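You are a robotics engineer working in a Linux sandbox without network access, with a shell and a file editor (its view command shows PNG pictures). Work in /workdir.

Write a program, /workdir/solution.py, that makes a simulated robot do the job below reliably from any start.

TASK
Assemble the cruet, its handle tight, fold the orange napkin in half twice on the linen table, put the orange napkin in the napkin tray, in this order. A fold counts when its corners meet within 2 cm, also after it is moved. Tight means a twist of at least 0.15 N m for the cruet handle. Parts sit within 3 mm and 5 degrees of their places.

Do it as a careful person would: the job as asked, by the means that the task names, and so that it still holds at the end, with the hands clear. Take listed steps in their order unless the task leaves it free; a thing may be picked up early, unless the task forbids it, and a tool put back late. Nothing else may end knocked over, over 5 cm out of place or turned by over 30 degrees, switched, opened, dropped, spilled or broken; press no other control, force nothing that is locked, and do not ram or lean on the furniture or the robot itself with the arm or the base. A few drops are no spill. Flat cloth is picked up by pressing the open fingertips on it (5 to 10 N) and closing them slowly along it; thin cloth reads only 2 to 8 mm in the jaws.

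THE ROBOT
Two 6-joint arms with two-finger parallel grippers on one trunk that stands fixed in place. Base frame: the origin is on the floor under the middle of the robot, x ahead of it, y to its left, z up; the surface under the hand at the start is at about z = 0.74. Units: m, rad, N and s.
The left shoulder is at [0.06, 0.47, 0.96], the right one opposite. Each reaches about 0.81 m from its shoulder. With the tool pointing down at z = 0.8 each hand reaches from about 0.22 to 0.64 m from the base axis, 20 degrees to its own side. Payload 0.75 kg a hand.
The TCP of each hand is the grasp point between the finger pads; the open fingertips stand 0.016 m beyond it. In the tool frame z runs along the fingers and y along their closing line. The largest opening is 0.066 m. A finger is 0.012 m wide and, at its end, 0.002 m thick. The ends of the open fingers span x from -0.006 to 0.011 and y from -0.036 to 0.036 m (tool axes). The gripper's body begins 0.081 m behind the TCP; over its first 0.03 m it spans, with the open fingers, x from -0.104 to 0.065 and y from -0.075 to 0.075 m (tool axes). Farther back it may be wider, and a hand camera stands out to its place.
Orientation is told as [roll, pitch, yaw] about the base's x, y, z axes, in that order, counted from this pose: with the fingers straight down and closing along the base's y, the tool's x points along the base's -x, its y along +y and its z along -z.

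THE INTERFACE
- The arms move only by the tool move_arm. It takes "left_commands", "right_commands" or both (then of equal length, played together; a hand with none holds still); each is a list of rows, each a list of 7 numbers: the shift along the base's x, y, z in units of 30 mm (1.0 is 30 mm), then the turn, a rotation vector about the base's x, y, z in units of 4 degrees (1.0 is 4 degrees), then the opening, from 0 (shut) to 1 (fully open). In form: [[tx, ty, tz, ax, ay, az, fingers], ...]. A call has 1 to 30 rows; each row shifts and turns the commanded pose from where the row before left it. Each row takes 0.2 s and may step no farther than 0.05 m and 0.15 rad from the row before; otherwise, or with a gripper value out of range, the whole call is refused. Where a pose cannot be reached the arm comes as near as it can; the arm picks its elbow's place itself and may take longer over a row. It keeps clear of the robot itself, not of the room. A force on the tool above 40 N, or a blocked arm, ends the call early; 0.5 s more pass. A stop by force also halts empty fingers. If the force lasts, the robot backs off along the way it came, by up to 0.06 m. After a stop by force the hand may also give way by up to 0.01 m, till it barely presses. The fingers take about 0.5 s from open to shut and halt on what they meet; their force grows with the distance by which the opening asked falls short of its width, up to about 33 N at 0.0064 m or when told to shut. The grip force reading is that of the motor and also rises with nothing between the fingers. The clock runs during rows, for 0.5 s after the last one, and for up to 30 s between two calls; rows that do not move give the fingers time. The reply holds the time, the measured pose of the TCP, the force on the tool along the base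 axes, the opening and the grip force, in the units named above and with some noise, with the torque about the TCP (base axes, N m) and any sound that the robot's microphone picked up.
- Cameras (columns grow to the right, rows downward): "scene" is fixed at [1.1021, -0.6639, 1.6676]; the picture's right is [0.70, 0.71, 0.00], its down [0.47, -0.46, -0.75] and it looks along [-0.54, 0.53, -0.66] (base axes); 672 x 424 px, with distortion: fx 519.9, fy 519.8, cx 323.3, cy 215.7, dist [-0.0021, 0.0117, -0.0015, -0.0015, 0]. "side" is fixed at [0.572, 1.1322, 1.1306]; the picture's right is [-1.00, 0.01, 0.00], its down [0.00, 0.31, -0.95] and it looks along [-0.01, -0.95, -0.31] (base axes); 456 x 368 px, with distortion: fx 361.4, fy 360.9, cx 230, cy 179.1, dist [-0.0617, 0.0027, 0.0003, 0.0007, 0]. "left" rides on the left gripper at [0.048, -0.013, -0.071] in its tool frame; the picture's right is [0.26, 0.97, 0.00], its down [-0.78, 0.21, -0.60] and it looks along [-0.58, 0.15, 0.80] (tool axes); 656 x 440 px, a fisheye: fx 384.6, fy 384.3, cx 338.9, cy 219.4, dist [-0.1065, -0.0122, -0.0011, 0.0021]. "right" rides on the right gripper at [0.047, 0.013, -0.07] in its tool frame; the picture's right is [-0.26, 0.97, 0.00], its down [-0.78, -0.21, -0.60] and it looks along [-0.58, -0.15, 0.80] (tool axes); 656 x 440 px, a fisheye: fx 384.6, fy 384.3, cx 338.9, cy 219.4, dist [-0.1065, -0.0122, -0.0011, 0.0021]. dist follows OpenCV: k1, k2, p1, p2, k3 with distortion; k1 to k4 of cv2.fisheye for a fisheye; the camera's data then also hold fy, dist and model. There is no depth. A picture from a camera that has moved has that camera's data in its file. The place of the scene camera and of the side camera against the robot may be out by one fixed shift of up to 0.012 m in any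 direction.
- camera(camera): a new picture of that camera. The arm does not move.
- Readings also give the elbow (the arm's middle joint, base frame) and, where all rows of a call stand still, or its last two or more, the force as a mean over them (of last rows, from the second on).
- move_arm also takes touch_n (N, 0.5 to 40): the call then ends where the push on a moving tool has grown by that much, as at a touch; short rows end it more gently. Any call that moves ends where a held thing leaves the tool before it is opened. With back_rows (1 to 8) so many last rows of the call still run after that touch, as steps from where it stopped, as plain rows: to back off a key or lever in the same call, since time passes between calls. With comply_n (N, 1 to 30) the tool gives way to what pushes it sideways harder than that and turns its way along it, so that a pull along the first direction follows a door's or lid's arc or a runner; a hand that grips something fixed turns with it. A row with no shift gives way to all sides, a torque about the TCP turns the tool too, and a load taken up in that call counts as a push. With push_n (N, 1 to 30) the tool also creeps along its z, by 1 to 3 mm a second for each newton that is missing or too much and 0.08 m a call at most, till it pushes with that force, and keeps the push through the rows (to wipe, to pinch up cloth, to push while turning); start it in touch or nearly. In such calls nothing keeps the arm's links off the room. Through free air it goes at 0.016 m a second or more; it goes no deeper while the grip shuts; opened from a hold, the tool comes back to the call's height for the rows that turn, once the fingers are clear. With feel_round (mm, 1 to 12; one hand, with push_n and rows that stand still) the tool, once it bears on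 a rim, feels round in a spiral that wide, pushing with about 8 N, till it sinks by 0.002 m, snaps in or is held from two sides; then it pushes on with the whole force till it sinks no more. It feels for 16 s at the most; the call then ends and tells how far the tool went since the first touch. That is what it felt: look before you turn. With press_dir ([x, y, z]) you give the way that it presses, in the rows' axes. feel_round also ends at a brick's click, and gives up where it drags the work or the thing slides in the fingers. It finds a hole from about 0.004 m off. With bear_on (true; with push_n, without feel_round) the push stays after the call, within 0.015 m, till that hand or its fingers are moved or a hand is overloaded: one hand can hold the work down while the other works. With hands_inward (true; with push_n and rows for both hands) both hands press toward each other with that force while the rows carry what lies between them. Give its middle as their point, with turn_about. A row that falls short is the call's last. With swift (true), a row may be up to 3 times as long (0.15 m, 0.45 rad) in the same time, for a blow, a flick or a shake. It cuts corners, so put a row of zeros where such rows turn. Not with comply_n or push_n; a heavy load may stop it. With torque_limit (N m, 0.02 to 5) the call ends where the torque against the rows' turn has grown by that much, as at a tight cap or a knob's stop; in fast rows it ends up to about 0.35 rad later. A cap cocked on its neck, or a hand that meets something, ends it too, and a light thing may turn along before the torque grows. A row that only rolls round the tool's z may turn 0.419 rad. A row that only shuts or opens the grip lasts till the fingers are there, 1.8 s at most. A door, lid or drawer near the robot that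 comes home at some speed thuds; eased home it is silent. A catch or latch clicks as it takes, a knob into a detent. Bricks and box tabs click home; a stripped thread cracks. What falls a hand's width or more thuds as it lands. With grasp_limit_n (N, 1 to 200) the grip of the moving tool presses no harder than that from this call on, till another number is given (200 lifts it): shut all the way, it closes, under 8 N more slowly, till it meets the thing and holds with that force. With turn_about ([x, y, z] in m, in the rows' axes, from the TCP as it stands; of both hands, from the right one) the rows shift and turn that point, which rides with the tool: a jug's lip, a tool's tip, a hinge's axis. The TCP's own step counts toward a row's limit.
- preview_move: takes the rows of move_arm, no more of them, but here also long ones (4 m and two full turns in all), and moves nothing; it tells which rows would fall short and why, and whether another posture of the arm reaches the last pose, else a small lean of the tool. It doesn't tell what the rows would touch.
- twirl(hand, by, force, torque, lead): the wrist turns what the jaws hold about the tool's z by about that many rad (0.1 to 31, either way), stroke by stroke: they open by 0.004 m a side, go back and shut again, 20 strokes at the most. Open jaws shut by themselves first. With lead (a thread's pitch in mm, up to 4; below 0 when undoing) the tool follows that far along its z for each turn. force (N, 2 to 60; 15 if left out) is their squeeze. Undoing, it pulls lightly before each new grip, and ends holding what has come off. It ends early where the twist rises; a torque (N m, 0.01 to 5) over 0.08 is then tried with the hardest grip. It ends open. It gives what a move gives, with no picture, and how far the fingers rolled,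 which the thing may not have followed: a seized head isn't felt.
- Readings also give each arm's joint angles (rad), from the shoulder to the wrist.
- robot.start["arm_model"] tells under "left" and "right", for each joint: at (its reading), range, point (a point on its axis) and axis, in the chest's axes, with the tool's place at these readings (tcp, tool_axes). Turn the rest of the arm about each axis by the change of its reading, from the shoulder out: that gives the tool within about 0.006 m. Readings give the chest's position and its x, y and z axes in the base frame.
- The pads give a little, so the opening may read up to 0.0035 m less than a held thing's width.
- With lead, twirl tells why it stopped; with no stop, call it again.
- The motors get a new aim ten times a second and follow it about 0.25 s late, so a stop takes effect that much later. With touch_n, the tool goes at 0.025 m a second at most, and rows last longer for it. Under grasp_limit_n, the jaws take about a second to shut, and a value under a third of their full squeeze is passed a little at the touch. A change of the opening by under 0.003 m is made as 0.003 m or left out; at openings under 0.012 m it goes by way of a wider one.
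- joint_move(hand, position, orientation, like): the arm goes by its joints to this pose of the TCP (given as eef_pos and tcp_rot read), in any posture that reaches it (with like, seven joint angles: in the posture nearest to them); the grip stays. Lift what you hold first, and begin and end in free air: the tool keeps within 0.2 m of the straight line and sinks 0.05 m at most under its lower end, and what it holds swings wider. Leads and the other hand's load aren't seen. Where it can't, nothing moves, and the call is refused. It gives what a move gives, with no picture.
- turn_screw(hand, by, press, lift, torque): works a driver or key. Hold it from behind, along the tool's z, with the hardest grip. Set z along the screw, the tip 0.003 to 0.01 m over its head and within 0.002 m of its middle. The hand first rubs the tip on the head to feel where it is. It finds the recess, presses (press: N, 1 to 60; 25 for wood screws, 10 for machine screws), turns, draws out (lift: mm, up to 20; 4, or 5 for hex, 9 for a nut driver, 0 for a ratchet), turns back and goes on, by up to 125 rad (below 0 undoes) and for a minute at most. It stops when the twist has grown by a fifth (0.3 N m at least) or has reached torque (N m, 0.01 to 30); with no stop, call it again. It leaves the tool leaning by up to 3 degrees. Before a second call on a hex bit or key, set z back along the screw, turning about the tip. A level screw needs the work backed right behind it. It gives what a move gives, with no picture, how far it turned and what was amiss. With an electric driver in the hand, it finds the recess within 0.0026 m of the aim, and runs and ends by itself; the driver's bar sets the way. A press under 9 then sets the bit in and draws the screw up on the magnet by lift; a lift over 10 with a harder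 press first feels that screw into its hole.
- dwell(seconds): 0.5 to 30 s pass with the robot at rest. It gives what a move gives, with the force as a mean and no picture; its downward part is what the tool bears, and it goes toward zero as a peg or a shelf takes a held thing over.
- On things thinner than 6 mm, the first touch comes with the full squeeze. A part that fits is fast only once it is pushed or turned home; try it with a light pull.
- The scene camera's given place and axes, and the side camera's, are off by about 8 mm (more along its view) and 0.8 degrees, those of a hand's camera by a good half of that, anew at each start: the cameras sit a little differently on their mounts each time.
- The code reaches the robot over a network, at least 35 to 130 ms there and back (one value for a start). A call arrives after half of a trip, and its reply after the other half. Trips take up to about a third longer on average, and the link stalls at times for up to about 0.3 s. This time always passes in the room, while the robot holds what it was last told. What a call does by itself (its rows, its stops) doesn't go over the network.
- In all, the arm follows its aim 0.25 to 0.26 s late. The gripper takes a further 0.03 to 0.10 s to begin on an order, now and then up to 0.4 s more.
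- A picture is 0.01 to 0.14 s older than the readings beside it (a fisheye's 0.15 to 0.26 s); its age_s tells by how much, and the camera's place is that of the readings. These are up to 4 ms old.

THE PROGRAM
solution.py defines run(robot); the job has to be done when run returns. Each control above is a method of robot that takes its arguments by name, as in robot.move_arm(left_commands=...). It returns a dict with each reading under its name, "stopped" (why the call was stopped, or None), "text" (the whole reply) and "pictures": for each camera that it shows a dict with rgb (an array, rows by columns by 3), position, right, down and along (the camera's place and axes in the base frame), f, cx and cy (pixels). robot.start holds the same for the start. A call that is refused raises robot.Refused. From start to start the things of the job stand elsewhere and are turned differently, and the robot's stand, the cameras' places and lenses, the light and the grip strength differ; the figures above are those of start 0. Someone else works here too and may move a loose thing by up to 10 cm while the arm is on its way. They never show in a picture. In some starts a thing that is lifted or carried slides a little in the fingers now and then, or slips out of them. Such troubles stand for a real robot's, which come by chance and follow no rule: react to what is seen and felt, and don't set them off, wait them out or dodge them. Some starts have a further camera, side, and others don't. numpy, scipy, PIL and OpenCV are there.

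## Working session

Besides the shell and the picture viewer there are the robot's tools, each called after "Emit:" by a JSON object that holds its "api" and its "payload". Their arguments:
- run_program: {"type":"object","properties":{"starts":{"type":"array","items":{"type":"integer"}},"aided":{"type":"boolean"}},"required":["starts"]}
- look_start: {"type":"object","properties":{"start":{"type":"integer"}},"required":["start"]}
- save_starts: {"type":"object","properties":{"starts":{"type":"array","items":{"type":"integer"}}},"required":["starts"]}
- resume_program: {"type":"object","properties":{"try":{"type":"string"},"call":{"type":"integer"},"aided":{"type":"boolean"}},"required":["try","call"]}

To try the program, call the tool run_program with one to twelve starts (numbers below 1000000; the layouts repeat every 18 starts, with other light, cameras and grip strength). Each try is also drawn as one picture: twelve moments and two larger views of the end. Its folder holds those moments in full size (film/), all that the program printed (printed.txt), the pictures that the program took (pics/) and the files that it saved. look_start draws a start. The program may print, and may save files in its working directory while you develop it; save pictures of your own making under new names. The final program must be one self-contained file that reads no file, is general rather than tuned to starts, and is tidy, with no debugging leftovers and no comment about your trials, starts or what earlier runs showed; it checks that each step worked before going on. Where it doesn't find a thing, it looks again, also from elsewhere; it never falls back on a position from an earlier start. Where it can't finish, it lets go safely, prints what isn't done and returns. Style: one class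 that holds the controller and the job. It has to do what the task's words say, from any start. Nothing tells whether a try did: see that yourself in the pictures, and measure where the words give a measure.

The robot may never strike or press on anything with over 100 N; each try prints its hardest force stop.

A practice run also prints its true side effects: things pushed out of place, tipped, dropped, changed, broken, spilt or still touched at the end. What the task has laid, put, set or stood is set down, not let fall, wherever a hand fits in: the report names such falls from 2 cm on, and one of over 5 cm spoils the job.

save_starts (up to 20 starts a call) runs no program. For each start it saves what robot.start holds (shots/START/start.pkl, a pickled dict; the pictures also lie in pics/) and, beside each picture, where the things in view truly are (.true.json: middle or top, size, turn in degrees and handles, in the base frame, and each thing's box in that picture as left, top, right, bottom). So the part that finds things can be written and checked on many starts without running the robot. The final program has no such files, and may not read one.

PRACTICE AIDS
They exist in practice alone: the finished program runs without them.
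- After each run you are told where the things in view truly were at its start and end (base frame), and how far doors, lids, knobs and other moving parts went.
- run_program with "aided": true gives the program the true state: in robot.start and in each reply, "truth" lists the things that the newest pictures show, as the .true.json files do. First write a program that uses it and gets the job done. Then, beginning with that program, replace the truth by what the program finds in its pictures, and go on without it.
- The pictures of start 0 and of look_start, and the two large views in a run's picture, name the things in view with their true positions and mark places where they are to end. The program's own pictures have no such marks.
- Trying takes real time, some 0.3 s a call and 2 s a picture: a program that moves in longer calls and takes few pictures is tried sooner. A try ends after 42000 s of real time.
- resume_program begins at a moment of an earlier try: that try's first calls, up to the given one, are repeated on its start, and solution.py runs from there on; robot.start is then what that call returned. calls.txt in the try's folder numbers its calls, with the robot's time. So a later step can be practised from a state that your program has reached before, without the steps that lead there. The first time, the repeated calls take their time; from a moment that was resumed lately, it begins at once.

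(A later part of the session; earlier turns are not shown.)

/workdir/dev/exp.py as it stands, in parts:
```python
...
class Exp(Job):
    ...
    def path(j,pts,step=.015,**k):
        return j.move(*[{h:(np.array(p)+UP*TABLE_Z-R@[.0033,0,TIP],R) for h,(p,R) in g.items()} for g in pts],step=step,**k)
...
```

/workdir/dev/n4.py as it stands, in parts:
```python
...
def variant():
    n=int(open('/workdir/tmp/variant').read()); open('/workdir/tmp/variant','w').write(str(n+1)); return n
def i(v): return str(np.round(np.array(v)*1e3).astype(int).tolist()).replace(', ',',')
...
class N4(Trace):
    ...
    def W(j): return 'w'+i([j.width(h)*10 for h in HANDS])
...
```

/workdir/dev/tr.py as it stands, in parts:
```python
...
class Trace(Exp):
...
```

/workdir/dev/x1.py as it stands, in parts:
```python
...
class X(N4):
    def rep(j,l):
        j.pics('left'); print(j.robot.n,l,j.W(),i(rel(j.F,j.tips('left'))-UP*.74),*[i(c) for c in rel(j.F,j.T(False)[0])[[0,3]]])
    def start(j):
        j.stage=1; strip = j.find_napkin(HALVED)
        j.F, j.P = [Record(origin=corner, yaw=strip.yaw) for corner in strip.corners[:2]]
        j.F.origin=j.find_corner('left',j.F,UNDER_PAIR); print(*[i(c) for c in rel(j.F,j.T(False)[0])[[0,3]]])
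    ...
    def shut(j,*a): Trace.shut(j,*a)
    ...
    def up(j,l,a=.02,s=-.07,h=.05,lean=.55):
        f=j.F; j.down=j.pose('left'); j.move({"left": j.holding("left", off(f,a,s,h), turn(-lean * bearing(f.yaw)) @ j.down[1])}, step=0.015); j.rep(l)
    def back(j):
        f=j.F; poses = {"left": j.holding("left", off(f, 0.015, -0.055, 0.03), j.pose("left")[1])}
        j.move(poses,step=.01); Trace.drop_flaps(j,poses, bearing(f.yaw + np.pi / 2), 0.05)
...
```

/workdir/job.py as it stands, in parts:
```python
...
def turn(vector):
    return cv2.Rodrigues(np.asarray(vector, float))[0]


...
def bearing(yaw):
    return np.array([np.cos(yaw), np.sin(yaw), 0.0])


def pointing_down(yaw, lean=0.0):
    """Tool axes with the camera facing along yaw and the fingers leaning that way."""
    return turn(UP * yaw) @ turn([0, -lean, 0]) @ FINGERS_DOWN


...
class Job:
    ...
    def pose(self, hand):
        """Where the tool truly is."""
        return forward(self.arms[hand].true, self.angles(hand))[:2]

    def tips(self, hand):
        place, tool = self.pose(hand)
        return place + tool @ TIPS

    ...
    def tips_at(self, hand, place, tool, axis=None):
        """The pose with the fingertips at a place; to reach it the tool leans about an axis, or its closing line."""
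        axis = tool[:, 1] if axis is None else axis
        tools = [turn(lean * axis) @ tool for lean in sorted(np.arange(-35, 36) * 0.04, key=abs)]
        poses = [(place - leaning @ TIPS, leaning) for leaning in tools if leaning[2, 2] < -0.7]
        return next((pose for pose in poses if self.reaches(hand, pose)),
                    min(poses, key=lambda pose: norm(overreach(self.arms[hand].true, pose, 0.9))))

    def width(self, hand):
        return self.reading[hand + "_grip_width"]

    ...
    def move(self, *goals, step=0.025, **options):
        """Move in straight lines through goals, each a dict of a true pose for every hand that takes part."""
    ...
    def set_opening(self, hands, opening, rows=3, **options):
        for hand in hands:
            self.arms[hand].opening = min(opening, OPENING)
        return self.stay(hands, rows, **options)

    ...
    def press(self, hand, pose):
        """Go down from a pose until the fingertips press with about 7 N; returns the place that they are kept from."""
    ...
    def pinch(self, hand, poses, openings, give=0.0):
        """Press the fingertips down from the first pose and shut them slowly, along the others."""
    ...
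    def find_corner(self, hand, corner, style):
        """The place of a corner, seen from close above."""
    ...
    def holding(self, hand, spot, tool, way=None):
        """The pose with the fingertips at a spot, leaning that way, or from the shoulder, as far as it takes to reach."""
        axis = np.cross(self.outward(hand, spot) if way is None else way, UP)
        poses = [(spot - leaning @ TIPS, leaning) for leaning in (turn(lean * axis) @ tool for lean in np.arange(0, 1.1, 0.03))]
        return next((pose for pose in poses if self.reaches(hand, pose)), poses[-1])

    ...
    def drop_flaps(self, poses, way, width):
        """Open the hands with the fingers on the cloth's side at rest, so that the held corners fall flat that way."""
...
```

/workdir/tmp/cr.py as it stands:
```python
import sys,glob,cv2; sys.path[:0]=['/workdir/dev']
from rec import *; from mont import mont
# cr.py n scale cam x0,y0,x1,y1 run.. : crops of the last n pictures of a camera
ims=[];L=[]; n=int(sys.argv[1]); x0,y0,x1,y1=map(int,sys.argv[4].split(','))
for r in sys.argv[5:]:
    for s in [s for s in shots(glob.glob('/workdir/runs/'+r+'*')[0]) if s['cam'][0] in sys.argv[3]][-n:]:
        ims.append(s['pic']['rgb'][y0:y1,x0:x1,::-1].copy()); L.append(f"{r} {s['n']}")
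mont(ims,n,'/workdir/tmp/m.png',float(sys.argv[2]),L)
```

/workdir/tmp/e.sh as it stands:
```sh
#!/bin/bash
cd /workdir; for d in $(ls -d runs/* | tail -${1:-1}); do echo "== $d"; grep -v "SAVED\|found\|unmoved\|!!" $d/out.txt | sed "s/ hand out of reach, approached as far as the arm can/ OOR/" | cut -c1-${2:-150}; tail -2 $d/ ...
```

Emit:
{"api": "resume_program", "payload": {"try": "154_start28", "call": 306, "aided": true}}

```text
start 28: the program ran to its end; ended at 640 s after 69 calls; force stops 0; side effects: none; picture: runs/164_start28/film.png
truly, at the start (base frame, m): salt pot middle [0.355, -0.272, 0.775], turned -90.0 degrees; pepper pot middle [0.355, -0.342, 0.775], turned -90.0 degrees; oregano pot middle [0.433, -0.45, 0.775], turned -90.0 degrees; mustard pot middle [0.352, -0.418, 0.775], turned -90.0 degrees; cruet column middle [0.5, -0.45, 0.771], turned -90.0 degrees; cruet handle middle [0.55, -0.42, 0.764], turned -90.0 degrees; orange napkin middle [0.39, -0.033, 0.741], its own corners [[0.222, 0.154, 0.741], [0.206, -0.201, 0.741], [0.557, -0.216, 0.741], [0.573, 0.13, 0.741]], 98% lying open; linen table top [0.545, -0.02, 0.74], turned -90.0 degrees; napkin tray top [0.445, 0.32, 0.745], turned -90.0 degrees; cruet tray middle [0.445, -0.36, 0.746], turned -90.0 degrees; cruet stand middle [0.489, -0.324, 0.783], turned -90.0 degrees; napkin tray middle [0.445, 0.32, 0.755], turned -90.0 degrees
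truly, at the end (base frame, m): salt pot middle [0.523, -0.352, 0.787], turned -149.0 degrees; pepper pot middle [0.522, -0.286, 0.787], turned -110.0 degrees; oregano pot middle [0.456, -0.287, 0.787], turned -104.0 degrees; mustard pot middle [0.458, -0.353, 0.787], turned -65.0 degrees; cruet column middle [0.49, -0.32, 0.783], turned -97.0 degrees; cruet handle middle [0.49, -0.32, 0.831], turned -55.0 degrees; orange napkin middle [0.492, -0.055, 0.744], its own corners [[0.344, 0.001, 0.743], [0.606, -0.208, 0.742], [0.605, -0.214, 0.741], [0.341, -0.002, 0.741]], 45% lying open; linen table top [0.545, -0.02, 0.74], turned -90.0 degrees; napkin tray top [0.445, 0.32, 0.745], turned -90.0 degrees; napkin tray middle [0.445, 0.32, 0.755], turned -90.0 degrees; cruet tray middle [0.447, -0.359, 0.746], turned -90.0 degrees; cruet stand middle [0.49, -0.32, 0.783], turned -89.0 degrees
```

```bash
cd /workdir && tmp/e.sh 3; rm -f tmp/m.png; python3 tmp/cr.py 6 0.75 l 130,0,530,280 $(ls runs | tail -3)
```

```text
== runs/162_start28
[314] fit 1.11 moved [2,3] 25 true
[1,-177,2] [-2,-176,1]
322 (4, -1) w[502,399] [20,-24,1] [1,-177,2] [-2,-176,1]
324 (10, 9) w[500,399] [16,-34,12] [1,-177,2] [-2,-176,1]
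326 (26, 19) w[500,399] [18,-50,23] [1,-177,2] [-2,-176,1]
328 (30, 3) w[500,399] [18,-55,5] [1,-177,2] [-2,-176,1]
331 flick w[20,399] [19,-39,48] [-6,-167,1] [-1,-179,1]
333 end w[20,399] [20,-71,79] [-10,-170,1] [-4,-183,1]
== runs/163_start28
[314] fit 1.11 moved [2,3] 25 true
[1,-177,2] [-2,-176,1]
323 (0.056, 0.015) w[78,399] [20,-70,52] [-1,-189,2] [-2,-190,1]
335 (0.056, 0.015) w[22,399] [19,-69,52] [-11,-182,1] [-12,-180,1]
347 (0.056, 0.015) w[22,399] [20,-69,52] [-20,-184,1] [-21,-182,1]
359 (0.056, -0.02) w[20,399] [19,-69,52] [-23,-185,2] [-23,-184,1]
371 (0.056, 0.04) w[20,399] [20,-69,51] [-25,-184,1] [-25,-185,1]
376 end w[498,399] [20,-72,80] [-29,-185,1] [-27,-185,1]
== runs/164_start28
[314] fit 1.11 moved [2,3] 25 true
[0,-177,2] [-3,-176,1]
323 (0.045, 0.03) w[20,399] [45,-65,53] [4,-131,2] [0,-140,1]
334 (0.045, 0.03) w[26,399] [44,-65,54] [11,-112,3] [7,-118,1]
346 (0.045, 0.03) w[75,399] [45,-64,52] [2,-131,1] [2,-137,1]
358 (0.045, 0.03) w[20,399] [44,-66,53] [2,-124,2] [0,-130,1]
370 (0.045, 0.03) w[32,399] [46,-65,53] [0,-131,1] [-2,-136,1]
375 end w[602,399] [19,-69,78] [-1,-131,3] [-2,-135,1]
```

View /workdir/tmp/m.png

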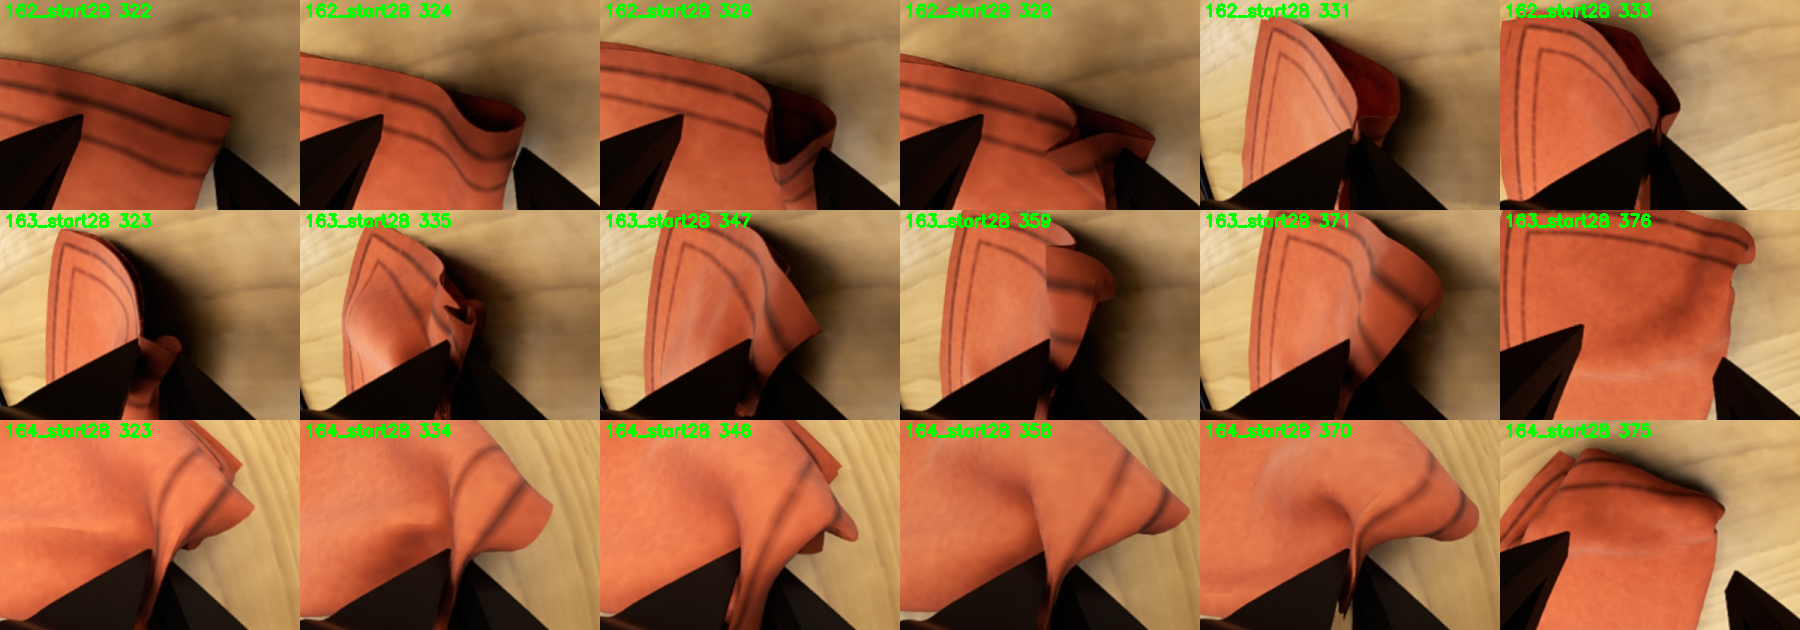

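```bash
cd /workdir
cut -c1-200 runs/144*/solution.py | head -14; cat >> dev/x1.py <<'E'
    def ramp(j,path,w=.05,a=.022,close=False):
        f=j.F; h='left'
        def P(s,z,t,w=w):
            tool=turn(-t*bearing(f.yaw))@pointing_down(f.yaw); return j.tips_at(h,off(f,a,-s/1e3,z/1e3+.008)-(w/2+.002)*tool[:,1],tool)
        t0=path[0][0][2]; j.arms[h].opening=w; j.move({h:P(-15,40,t0)}); j.move({h:P(-15,5,t0)},step=.02)
        p0=P(-15,0,t0); j.press(h,p0); dz=j.tips(h)[2]-(p0[0]+p0[1]@TIPS)[2]
        Q=lambda *a:(P(*a)[0]+dz*UP,P(*a)[1]); print('dz',i(dz))
        for leg in path: j.move(*[{h:Q(*p)} for p in leg],step=.005); j.rep(str(leg[-1]))
        op=np.linspace(w,0,7)
        if close: j.shut(h,[Q(*path[-1][-1],o) for o in op],op)
        else: j.move({h:Q(-20,4,.78)},{h:Q(-20,40,.78)},step=.01)
E
echo 0 > tmp/variant; cat > solution.py <<'E'
import sys; sys.path[:0]=['/workdir/dev']
from x1 import *
def run(robot):
    j=X(robot,'154_start28/fold1'); v=variant(); j.start(); f=j.F
    if v==0:
        j.ramp([[(-10,-1,.35),(2,-1,.35),(8,7,.6)],[(14,7,.85),(25,2,.85)]])
        j.ramp([[(-10,-1,.8),(2,-1,.8),(8,7,.8)],[(14,7,.85),(25,2,.85)]])
        j.ramp([[(-10,-1,.12),(3,-1,.12),(9,8,.3)],[(12,8,.85),(25,2,.85)]])
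        j.ramp([[(-10,-1,.5),(10,-1,.5)],[(14,0,.85),(25,1,.85)]])
E
```

```text
import sys; sys.path[:0]=['/workdir/dev']
from n4 import *
def run(robot):
    j=N4(robot,'143_start30/fold1'); j.stage=1
    strip=j.find_napkin(HALVED)
    fold=Record(origin=strip.corners[0],yaw=strip.yaw)
    for pitch,slant,dz in ((.8,1.25,-.0005),(.8,1.25,.001)):
        fold.origin=j.find_corner('left',fold,UNDER_PAIR)
        S=under(slant,(0,0),opening=.05,pitch=pitch,spin=np.pi)
        P=lambda *a:j.spade_pose('left',fold,S,*a)
        j.arms['left'].opening=S.opening
        j.move({'left':P(.024,-.012,.04)},{'left':P(.024,-.012,.012)})
        j.press('left',P(.024,-.012,.008))
        tip=lambda:rel(fold,j.tips('left')-UP*.74-(j.width('left')/2+.002)*upper_side(j.pose('left')[1]))
```

Emit:
{"api": "resume_program", "payload": {"try": "154_start28", "call": 306, "aided": true}}

```text
start 28: the program crashed; ended at 547 s after 16 calls; force stops 0; side effects: none; picture: runs/165_start28/film.png
truly, at the start (base frame, m): salt pot middle [0.355, -0.272, 0.775], turned -90.0 degrees; pepper pot middle [0.355, -0.342, 0.775], turned -90.0 degrees; oregano pot middle [0.433, -0.45, 0.775], turned -90.0 degrees; mustard pot middle [0.352, -0.418, 0.775], turned -90.0 degrees; cruet column middle [0.5, -0.45, 0.771], turned -90.0 degrees; cruet handle middle [0.55, -0.42, 0.764], turned -90.0 degrees; orange napkin middle [0.39, -0.033, 0.741], its own corners [[0.222, 0.154, 0.741], [0.206, -0.201, 0.741], [0.557, -0.216, 0.741], [0.573, 0.13, 0.741]], 98% lying open; linen table top [0.545, -0.02, 0.74], turned -90.0 degrees; napkin tray top [0.445, 0.32, 0.745], turned -90.0 degrees; cruet tray middle [0.445, -0.36, 0.746], turned -90.0 degrees; cruet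 stand middle [0.489, -0.324, 0.783], turned -90.0 degrees; napkin tray middle [0.445, 0.32, 0.755], turned -90.0 degrees
truly, at the end (base frame, m): salt pot middle [0.523, -0.352, 0.787], turned -149.0 degrees; pepper pot middle [0.522, -0.286, 0.787], turned -110.0 degrees; oregano pot middle [0.456, -0.287, 0.787], turned -104.0 degrees; mustard pot middle [0.458, -0.353, 0.787], turned -65.0 degrees; cruet column middle [0.49, -0.32, 0.783], turned -97.0 degrees; cruet handle middle [0.49, -0.32, 0.831], turned -55.0 degrees; orange napkin middle [0.511, -0.064, 0.741], its own corners [[0.32, -0.04, 0.741], [0.614, -0.23, 0.742], [0.611, -0.234, 0.741], [0.317, -0.038, 0.741]], 51% lying open; linen table top [0.545, -0.02, 0.74], turned -90.0 degrees; napkin tray top [0.445, 0.32, 0.745], turned -90.0 degrees; napkin tray middle [0.445, 0.32, 0.755], turned -90.0 degrees; cruet tray middle [0.447, -0.359, 0.746], turned -90.0 degrees; cruet stand middle [0.49, -0.32, 0.783], turned -89.0 degrees
Traceback (most recent call last):
  File "solution.py", line 6, in run
    j.ramp([[(-10,-1,.35),(2,-1,.35),(8,7,.6)],[(14,7,.85),(25,2,.85)]])
    ~~~~~~^^^^^^^^^^^^^^^^^^^^^^^^^^^^^^^^^^^^^^^^^^^^^^^^^^^^^^^^^^^^^^
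  File "/workdir/dev/x1.py", line 37, in ramp
    for leg in path: j.move(*[{h:Q(*p)} for p in leg],step=.005); j.rep(str(leg[-1]))
                                 ~^^^^
  File "/workdir/dev/x1.py", line 36, in <lambda>
    Q=lambda *a:(P(*a)[0]+dz*UP,P(*a)[1]); print('dz',i(dz))
                 ~^^^^
  File "/workdir/dev/x1.py", line 33, in P
    tool=turn(-t*bearing(f.yaw))@pointing_down(f.yaw); return j.tips_at(h,off(f,a,-s/1e3,z/1e3+.008)-(w/2+.002)*tool[:,1],tool)
                                                              ~~~~~~~~~^^^^^^^^^^^^^^^^^^^^^^^^^^^^^^^^^^^^^^^^^^^^^^^^^^^^^^^^
  File "/workdir/job.py", line 616, in tips_at
    min(poses, key=lambda pose: norm(overreach(self.arms[hand].true, pose, 0.9))))
    ~~~^^^^^^^^^^^^^^^^^^^^^^^^^^^^^^^^^^^^^^^^^^^^^^^^^^^^^^^^^^^^^^^^^^^^^^^^^^
ValueError: min() iterable argument is empty
```

```bash
cd /workdir && tmp/e.sh 1; rm -f tmp/m.png; sed -i 's/^mont(ims,n,/import os\nmont(ims,int(os.environ.get("C",n)),/' tmp/cr.py; C=4 python3 tmp/cr.py 8 0.9 l 170,0,570,280 $(ls runs | tail -1)
```

```text
== runs/165_start28
[314] fit 1.12 moved [2,3] 25 true
[0,-177,2] [-3,-176,1]
dz -10
322 (8, 7, 0.6) w[500,399] [20,-29,18] [1,-178,1] [-2,-178,1]
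    ~~~^^^^^^^^^^^^^^^^^^^^^^^^^^^^^^^^^^^^^^^^^^^^^^^^^^^^^^^^^^^^^^^^^^^^^^^^^^
ValueError: min() iterable argument is empty
```

View /workdir/tmp/m.png

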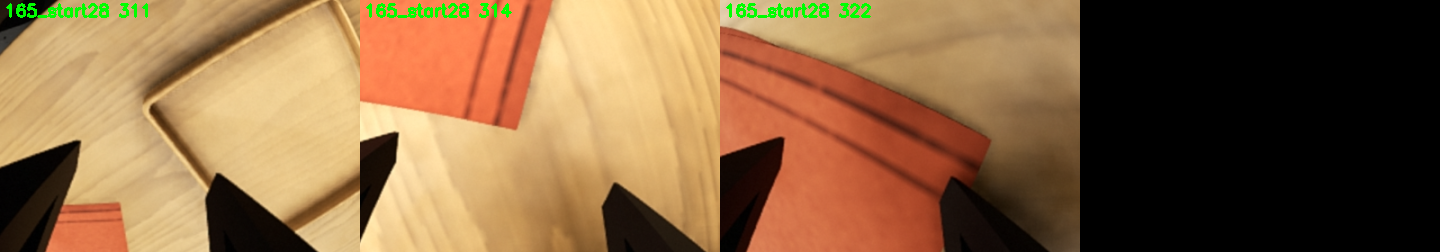

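```bash
cd /workdir && sed -i 's/return j.tips_at(h,off(f,a,-s\/1e3,z\/1e3+.008)-(w\/2+.002)\*tool\[:,1\],tool)/return off(f,a,-s\/1e3,z\/1e3+.008)-(w\/2+.002)*tool[:,1]-tool@TIPS,tool/' dev/x1.py; echo 0 > tmp/variant; cat > solution.py <<'E'
import sys; sys.path[:0]=['/workdir/dev']
from x1 import *
def run(robot):
    j=X(robot,'154_start28/fold1'); v=variant(); j.start(); f=j.F
    for p in ([[(-10,-1,.35),(10,-1,.35)],[(16,7,.6)],[(20,7,.85),(30,2,.85)]],
        [[(-10,-1,.8),(10,-1,.8)],[(16,7,.8)],[(20,7,.85),(30,2,.85)]],
        [[(-10,-1,.12),(12,-1,.12)],[(20,8,.3)],[(20,8,.85),(30,2,.85)]]):
        j.ramp(p); j.F.origin=j.find_corner('left',j.F,UNDER_PAIR)
E
```

```text
(no output)
```

Emit:
{"api": "resume_program", "payload": {"try": "154_start28", "call": 306, "aided": true}}

```text
start 28: the program ran to its end; ended at 605 s after 52 calls; force stops 0; side effects: none; picture: runs/166_start28/film.png
truly, at the start (base frame, m): salt pot middle [0.355, -0.272, 0.775], turned -90.0 degrees; pepper pot middle [0.355, -0.342, 0.775], turned -90.0 degrees; oregano pot middle [0.433, -0.45, 0.775], turned -90.0 degrees; mustard pot middle [0.352, -0.418, 0.775], turned -90.0 degrees; cruet column middle [0.5, -0.45, 0.771], turned -90.0 degrees; cruet handle middle [0.55, -0.42, 0.764], turned -90.0 degrees; orange napkin middle [0.39, -0.033, 0.741], its own corners [[0.222, 0.154, 0.741], [0.206, -0.201, 0.741], [0.557, -0.216, 0.741], [0.573, 0.13, 0.741]], 98% lying open; linen table top [0.545, -0.02, 0.74], turned -90.0 degrees; napkin tray top [0.445, 0.32, 0.745], turned -90.0 degrees; cruet tray middle [0.445, -0.36, 0.746], turned -90.0 degrees; cruet stand middle [0.489, -0.324, 0.783], turned -90.0 degrees; napkin tray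 middle [0.445, 0.32, 0.755], turned -90.0 degrees
truly, at the end (base frame, m): salt pot middle [0.523, -0.352, 0.787], turned -149.0 degrees; pepper pot middle [0.522, -0.286, 0.787], turned -110.0 degrees; oregano pot middle [0.456, -0.287, 0.787], turned -104.0 degrees; mustard pot middle [0.458, -0.353, 0.787], turned -65.0 degrees; cruet column middle [0.49, -0.32, 0.783], turned -97.0 degrees; cruet handle middle [0.49, -0.32, 0.831], turned -55.0 degrees; orange napkin middle [0.512, -0.064, 0.741], its own corners [[0.32, -0.038, 0.742], [0.614, -0.23, 0.742], [0.611, -0.234, 0.741], [0.318, -0.036, 0.741]], 51% lying open; linen table top [0.545, -0.02, 0.74], turned -90.0 degrees; napkin tray top [0.445, 0.32, 0.745], turned -90.0 degrees; napkin tray middle [0.445, 0.32, 0.755], turned -90.0 degrees; cruet tray middle [0.447, -0.359, 0.746], turned -90.0 degrees; cruet stand middle [0.49, -0.32, 0.783], turned -89.0 degrees
```

```bash
cd /workdir && tmp/e.sh 1; rm -f tmp/m.png; C=4 python3 tmp/cr.py 12 0.8 l 170,0,570,280 $(ls runs | tail -1)
```

```text
== runs/166_start28
[314] fit 1.11 moved [2,3] 25 true
[1,-177,2] [-2,-176,1]
dz -10
321 (10, -1, 0.35) w[502,399] [24,-25,7] [1,-177,2] [-2,-176,1]
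323 (16, 7, 0.6) w[500,399] [20,-38,19] [1,-177,2] [-2,-176,1]
325 (30, 2, 0.85) w[498,399] [25,-47,21] [1,-177,2] [-2,-176,1]
[328] fit 1.10 moved [0,0] 25 true
dz -9
335 (10, -1, 0.8) w[500,399] [22,-28,19] [1,-177,2] [-2,-176,1]
337 (16, 7, 0.8) w[500,399] [22,-34,28] [1,-177,2] [-2,-176,1]
339 (30, 2, 0.85) w[500,399] [23,-47,22] [1,-177,2] [-2,-176,1]
[342] fit 1.11 moved [0,0] 25 true
dz -10
351 (12, -1, 0.12) w[503,399] [24,-30,1] [1,-177,2] [-2,-176,1]
353 (20, 8, 0.3) w[500,399] [21,-47,16] [1,-177,1] [-2,-176,1]
355 (30, 2, 0.85) w[500,399] [22,-47,20] [1,-177,2] [-2,-176,1]
[358] fit 1.10 moved [1,-1] 50 true
```

View /workdir/tmp/m.png

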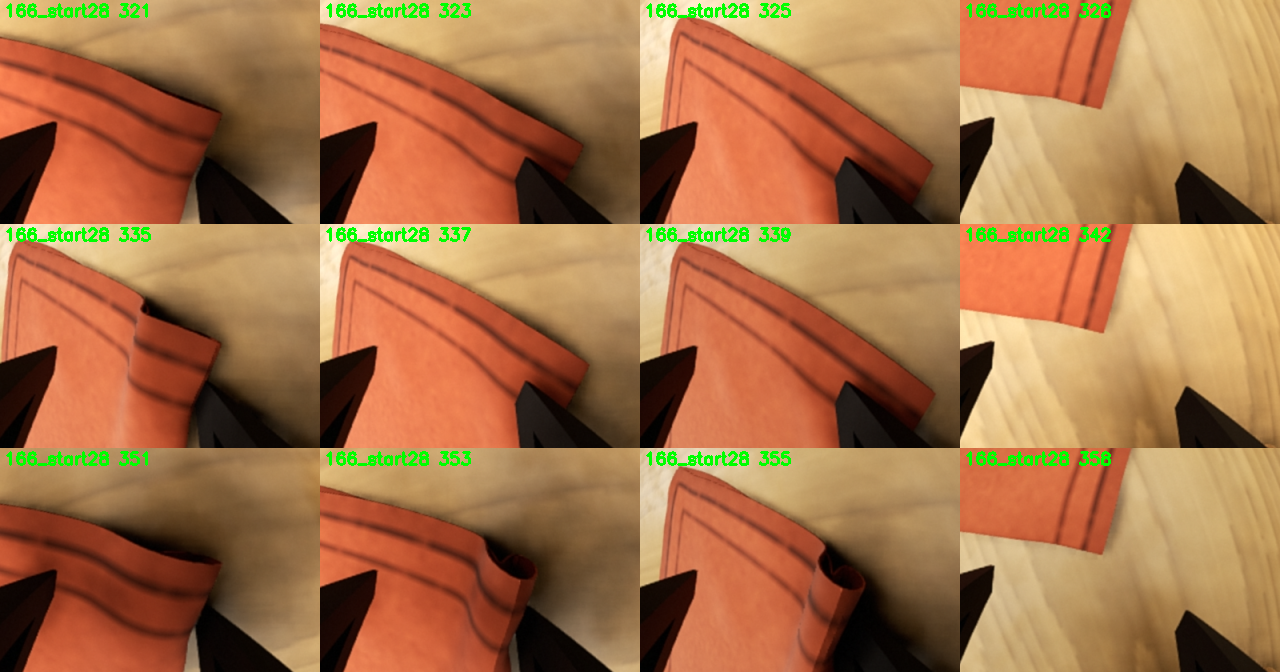

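```bash
cd /workdir
cat >> dev/x1.py <<'E'
    def deep(j,depth,t0,t1,w=.062,a=.017,again=True):
        f=j.F; h='left'
        def P(s,o,t):
            tool=turn(-t*bearing(f.yaw))@pointing_down(f.yaw); return off(f,a,-s,.009)-o/2*tool[:,1]-tool@TIPS,tool
        n=max(int((depth-w+.012)/.007)+1,1)
        K=[(s,w,t) for s,t in zip(np.linspace(-.012,depth-w,n+1),np.linspace(t0,t1,n+1))][:-1]+[(depth-o,o,t1) for o in np.linspace(w,0,9)]
        j.pinch(h,[P(*k) for k in K],[k[1] for k in K],0.003*bearing(f.yaw-np.pi/2)); w0=j.W()
        for _ in range(2):
            if again and j.width(h)>.005: j.set_opening([h],.014,rows=2); j.set_opening([h],0,rows=4); w0+=j.W()
        L=.177-depth; H=.05; j.up(f'{depth} {t0} {t1} {w0}',a+.01,-(.177-np.sqrt((L-.004)**2-H*H)),H)
        poses = {"left": j.holding("left", off(f, a+.005, -depth-.005, 0.025), j.pose("left")[1])}
        j.move(poses,step=.01); Trace.drop_flaps(j,poses, bearing(f.yaw + np.pi / 2), 0.05)
        j.F.origin=j.find_corner('left',j.F,UNDER_PAIR)
E
echo 0 > tmp/variant; cat > solution.py <<'E'
import sys; sys.path[:0]=['/workdir/dev']
from x1 import *
def run(robot):
    j=X(robot,'154_start28/fold1'); v=variant(); j.start(); f=j.F
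    for k in range(3): j.deep(*[(.076,.15,.02),(.056,.02,.02),(.092,.15,.02)][v])
E
```

```text
(no output)
```

Emit:
{"api": "resume_program", "payload": {"try": "154_start28", "call": 306, "aided": true}}

```text
start 28: the program ran to its end; ended at 633 s after 54 calls; force stops 0; side effects: none; picture: runs/167_start28/film.png
truly, at the start (base frame, m): salt pot middle [0.355, -0.272, 0.775], turned -90.0 degrees; pepper pot middle [0.355, -0.342, 0.775], turned -90.0 degrees; oregano pot middle [0.433, -0.45, 0.775], turned -90.0 degrees; mustard pot middle [0.352, -0.418, 0.775], turned -90.0 degrees; cruet column middle [0.5, -0.45, 0.771], turned -90.0 degrees; cruet handle middle [0.55, -0.42, 0.764], turned -90.0 degrees; orange napkin middle [0.39, -0.033, 0.741], its own corners [[0.222, 0.154, 0.741], [0.206, -0.201, 0.741], [0.557, -0.216, 0.741], [0.573, 0.13, 0.741]], 98% lying open; linen table top [0.545, -0.02, 0.74], turned -90.0 degrees; napkin tray top [0.445, 0.32, 0.745], turned -90.0 degrees; cruet tray middle [0.445, -0.36, 0.746], turned -90.0 degrees; cruet stand middle [0.489, -0.324, 0.783], turned -90.0 degrees; napkin tray middle [0.445, 0.32, 0.755], turned -90.0 degrees
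truly, at the end (base frame, m): salt pot middle [0.523, -0.352, 0.787], turned -149.0 degrees; pepper pot middle [0.522, -0.286, 0.787], turned -110.0 degrees; oregano pot middle [0.456, -0.287, 0.787], turned -104.0 degrees; mustard pot middle [0.458, -0.353, 0.787], turned -65.0 degrees; cruet column middle [0.49, -0.32, 0.783], turned -97.0 degrees; cruet handle middle [0.49, -0.32, 0.831], turned -55.0 degrees; orange napkin middle [0.457, -0.086, 0.744], its own corners [[0.27, -0.127, 0.741], [0.617, -0.192, 0.742], [0.62, -0.199, 0.741], [0.274, -0.114, 0.741]], 46% lying open; linen table top [0.545, -0.02, 0.74], turned -90.0 degrees; napkin tray top [0.445, 0.32, 0.745], turned -90.0 degrees; napkin tray middle [0.445, 0.32, 0.755], turned -90.0 degrees; cruet tray middle [0.447, -0.359, 0.746], turned -90.0 degrees; cruet stand middle [0.49, -0.32, 0.783], turned -89.0 degrees
```

Emit:
{"api": "resume_program", "payload": {"try": "154_start28", "call": 306, "aided": true}}

```text
start 28: the program ran to its end; ended at 636 s after 58 calls; force stops 0; side effects: none; picture: runs/168_start28/film.png
truly, at the start (base frame, m): salt pot middle [0.355, -0.272, 0.775], turned -90.0 degrees; pepper pot middle [0.355, -0.342, 0.775], turned -90.0 degrees; oregano pot middle [0.433, -0.45, 0.775], turned -90.0 degrees; mustard pot middle [0.352, -0.418, 0.775], turned -90.0 degrees; cruet column middle [0.5, -0.45, 0.771], turned -90.0 degrees; cruet handle middle [0.55, -0.42, 0.764], turned -90.0 degrees; orange napkin middle [0.39, -0.033, 0.741], its own corners [[0.222, 0.154, 0.741], [0.206, -0.201, 0.741], [0.557, -0.216, 0.741], [0.573, 0.13, 0.741]], 98% lying open; linen table top [0.545, -0.02, 0.74], turned -90.0 degrees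; napkin tray top [0.445, 0.32, 0.745], turned -90.0 degrees; cruet tray middle [0.445, -0.36, 0.746], turned -90.0 degrees; cruet stand middle [0.489, -0.324, 0.783], turned -90.0 degrees; napkin tray middle [0.445, 0.32, 0.755], turned -90.0 degrees
truly, at the end (base frame, m): salt pot middle [0.523, -0.352, 0.787], turned -149.0 degrees; pepper pot middle [0.522, -0.286, 0.787], turned -110.0 degrees; oregano pot middle [0.456, -0.287, 0.787], turned -104.0 degrees; mustard pot middle [0.458, -0.353, 0.787], turned -65.0 degrees; cruet column middle [0.49, -0.32, 0.783], turned -97.0 degrees; cruet handle middle [0.49, -0.32, 0.831], turned -55.0 degrees; orange napkin middle [0.491, -0.076, 0.743], its own corners [[0.298, -0.082, 0.741], [0.627, -0.214, 0.742], [0.625, -0.221, 0.741], [0.299, -0.087, 0.741]], 47% lying open; linen table top [0.545, -0.02, 0.74], turned -90.0 degrees; napkin tray top [0.445, 0.32, 0.745], turned -90.0 degrees; napkin tray middle [0.445, 0.32, 0.755], turned -90.0 degrees; cruet tray middle [0.447, -0.359, 0.746], turned -90.0 degrees; cruet stand middle [0.49, -0.32, 0.783], turned -89.0 degrees
```

Emit:
{"api": "resume_program", "payload": {"try": "154_start28", "call": 306, "aided": true}}

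```text
start 28: the program crashed; ended at 572 s after 26 calls; force stops 0; side effects: none; picture: runs/169_start28/film.png
truly, at the start (base frame, m): salt pot middle [0.355, -0.272, 0.775], turned -90.0 degrees; pepper pot middle [0.355, -0.342, 0.775], turned -90.0 degrees; oregano pot middle [0.433, -0.45, 0.775], turned -90.0 degrees; mustard pot middle [0.352, -0.418, 0.775], turned -90.0 degrees; cruet column middle [0.5, -0.45, 0.771], turned -90.0 degrees; cruet handle middle [0.55, -0.42, 0.764], turned -90.0 degrees; orange napkin middle [0.39, -0.033, 0.741], its own corners [[0.222, 0.154, 0.741], [0.206, -0.201, 0.741], [0.557, -0.216, 0.741], [0.573, 0.13, 0.741]], 98% lying open; linen table top [0.545, -0.02, 0.74], turned -90.0 degrees; napkin tray top [0.445, 0.32, 0.745], turned -90.0 degrees; cruet tray middle [0.445, -0.36, 0.746], turned -90.0 degrees; cruet stand middle [0.489, -0.324, 0.783], turned -90.0 degrees; napkin tray middle [0.445, 0.32, 0.755], turned -90.0 degrees
truly, at the end (base frame, m): salt pot middle [0.523, -0.352, 0.787], turned -149.0 degrees; pepper pot middle [0.522, -0.286, 0.787], turned -110.0 degrees; oregano pot middle [0.456, -0.287, 0.787], turned -104.0 degrees; mustard pot middle [0.458, -0.353, 0.787], turned -65.0 degrees; cruet column middle [0.49, -0.32, 0.783], turned -97.0 degrees; cruet handle middle [0.49, -0.32, 0.831], turned -55.0 degrees; orange napkin middle [0.497, -0.076, 0.743], its own corners [[0.304, -0.073, 0.742], [0.625, -0.222, 0.742], [0.622, -0.228, 0.741], [0.303, -0.074, 0.741]], 47% lying open; linen table top [0.545, -0.02, 0.74], turned -90.0 degrees; napkin tray top [0.445, 0.32, 0.745], turned -90.0 degrees; napkin tray middle [0.445, 0.32, 0.755], turned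 -90.0 degrees; cruet tray middle [0.447, -0.359, 0.746], turned -90.0 degrees; cruet stand middle [0.49, -0.32, 0.783], turned -89.0 degrees
Traceback (most recent call last):
  File "solution.py", line 5, in run
    for k in range(3): j.deep(*[(.076,.15,.02),(.056,.02,.02),(.092,.15,.02)][v])
                       ~~~~~~^^^^^^^^^^^^^^^^^^^^^^^^^^^^^^^^^^^^^^^^^^^^^^^^^^^^
  File "/workdir/dev/x1.py", line 53, in deep
    j.F.origin=j.find_corner('left',j.F,UNDER_PAIR)
               ~~~~~~~~~~~~~^^^^^^^^^^^^^^^^^^^^^^^
  File "/workdir/job.py", line 1358, in find_corner
    raise Missed("a corner of the napkin is not where it should be")
job.Missed: a corner of the napkin is not where it should be
```

```bash
cd /workdir && tmp/e.sh 3; rm -f tmp/m.png; python3 tmp/cr.py 6 0.72 l 110,0,510,280 $(ls runs | tail -3)
```

```text
== runs/167_start28
[314] fit 1.11 moved [2,3] 25 true
[1,-177,2] [-2,-176,1]
323 0.076 0.15 0.02 w[31,399] w[29,399] [26,-94,52] [1,-200,2] [1,-203,1]
[328] fit 0.50 moved [-8,-48] 150 true
341 0.076 0.15 0.02 w[53,399]w[56,399]w[44,399] w[20,399] [28,-93,53] [11,-179,2] [11,-182,1]
[346] fit 0.85 moved [-15,-35] 200 true
355 0.076 0.15 0.02 w[43,399] w[26,399] [26,-94,53] [24,-168,1] [25,-162,1]
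[360] fit 0.56 moved [52,-25] 375 true
== runs/168_start28
[314] fit 1.12 moved [4,2] 0 true
[-1,-178,2] [-4,-177,1]
327 0.056 0.02 0.02 w[63,399]w[71,399]w[27,399] w[27,399] [26,-70,51] [-1,-188,1] [-3,-187,1]
[332] fit 0.66 moved [-6,-32] 50 true
345 0.056 0.02 0.02 w[73,399]w[61,399]w[60,399] w[26,399] [26,-71,51] [8,-173,1] [9,-176,1]
[350] fit 1.01 moved [-6,-26] 150 true
359 0.056 0.02 0.02 w[26,399] w[26,399] [26,-72,50] [16,-164,1] [20,-171,1]
[364] fit 0.64 moved [44,-25] 500 true
== runs/169_start28
[314] fit 1.11 moved [2,3] 50 true
[1,-177,2] [-2,-176,1]
327 0.092 0.15 0.02 w[65,399]w[61,399]w[54,399] w[27,399] [26,-112,52] [8,-216,2] [7,-215,1]
[332] NO FIT [[7,-215,2],[357,-161,2],[357,-168,1],[6,-216,1]]
    raise Missed("a corner of the napkin is not where it should be")
job.Missed: a corner of the napkin is not where it should be
```

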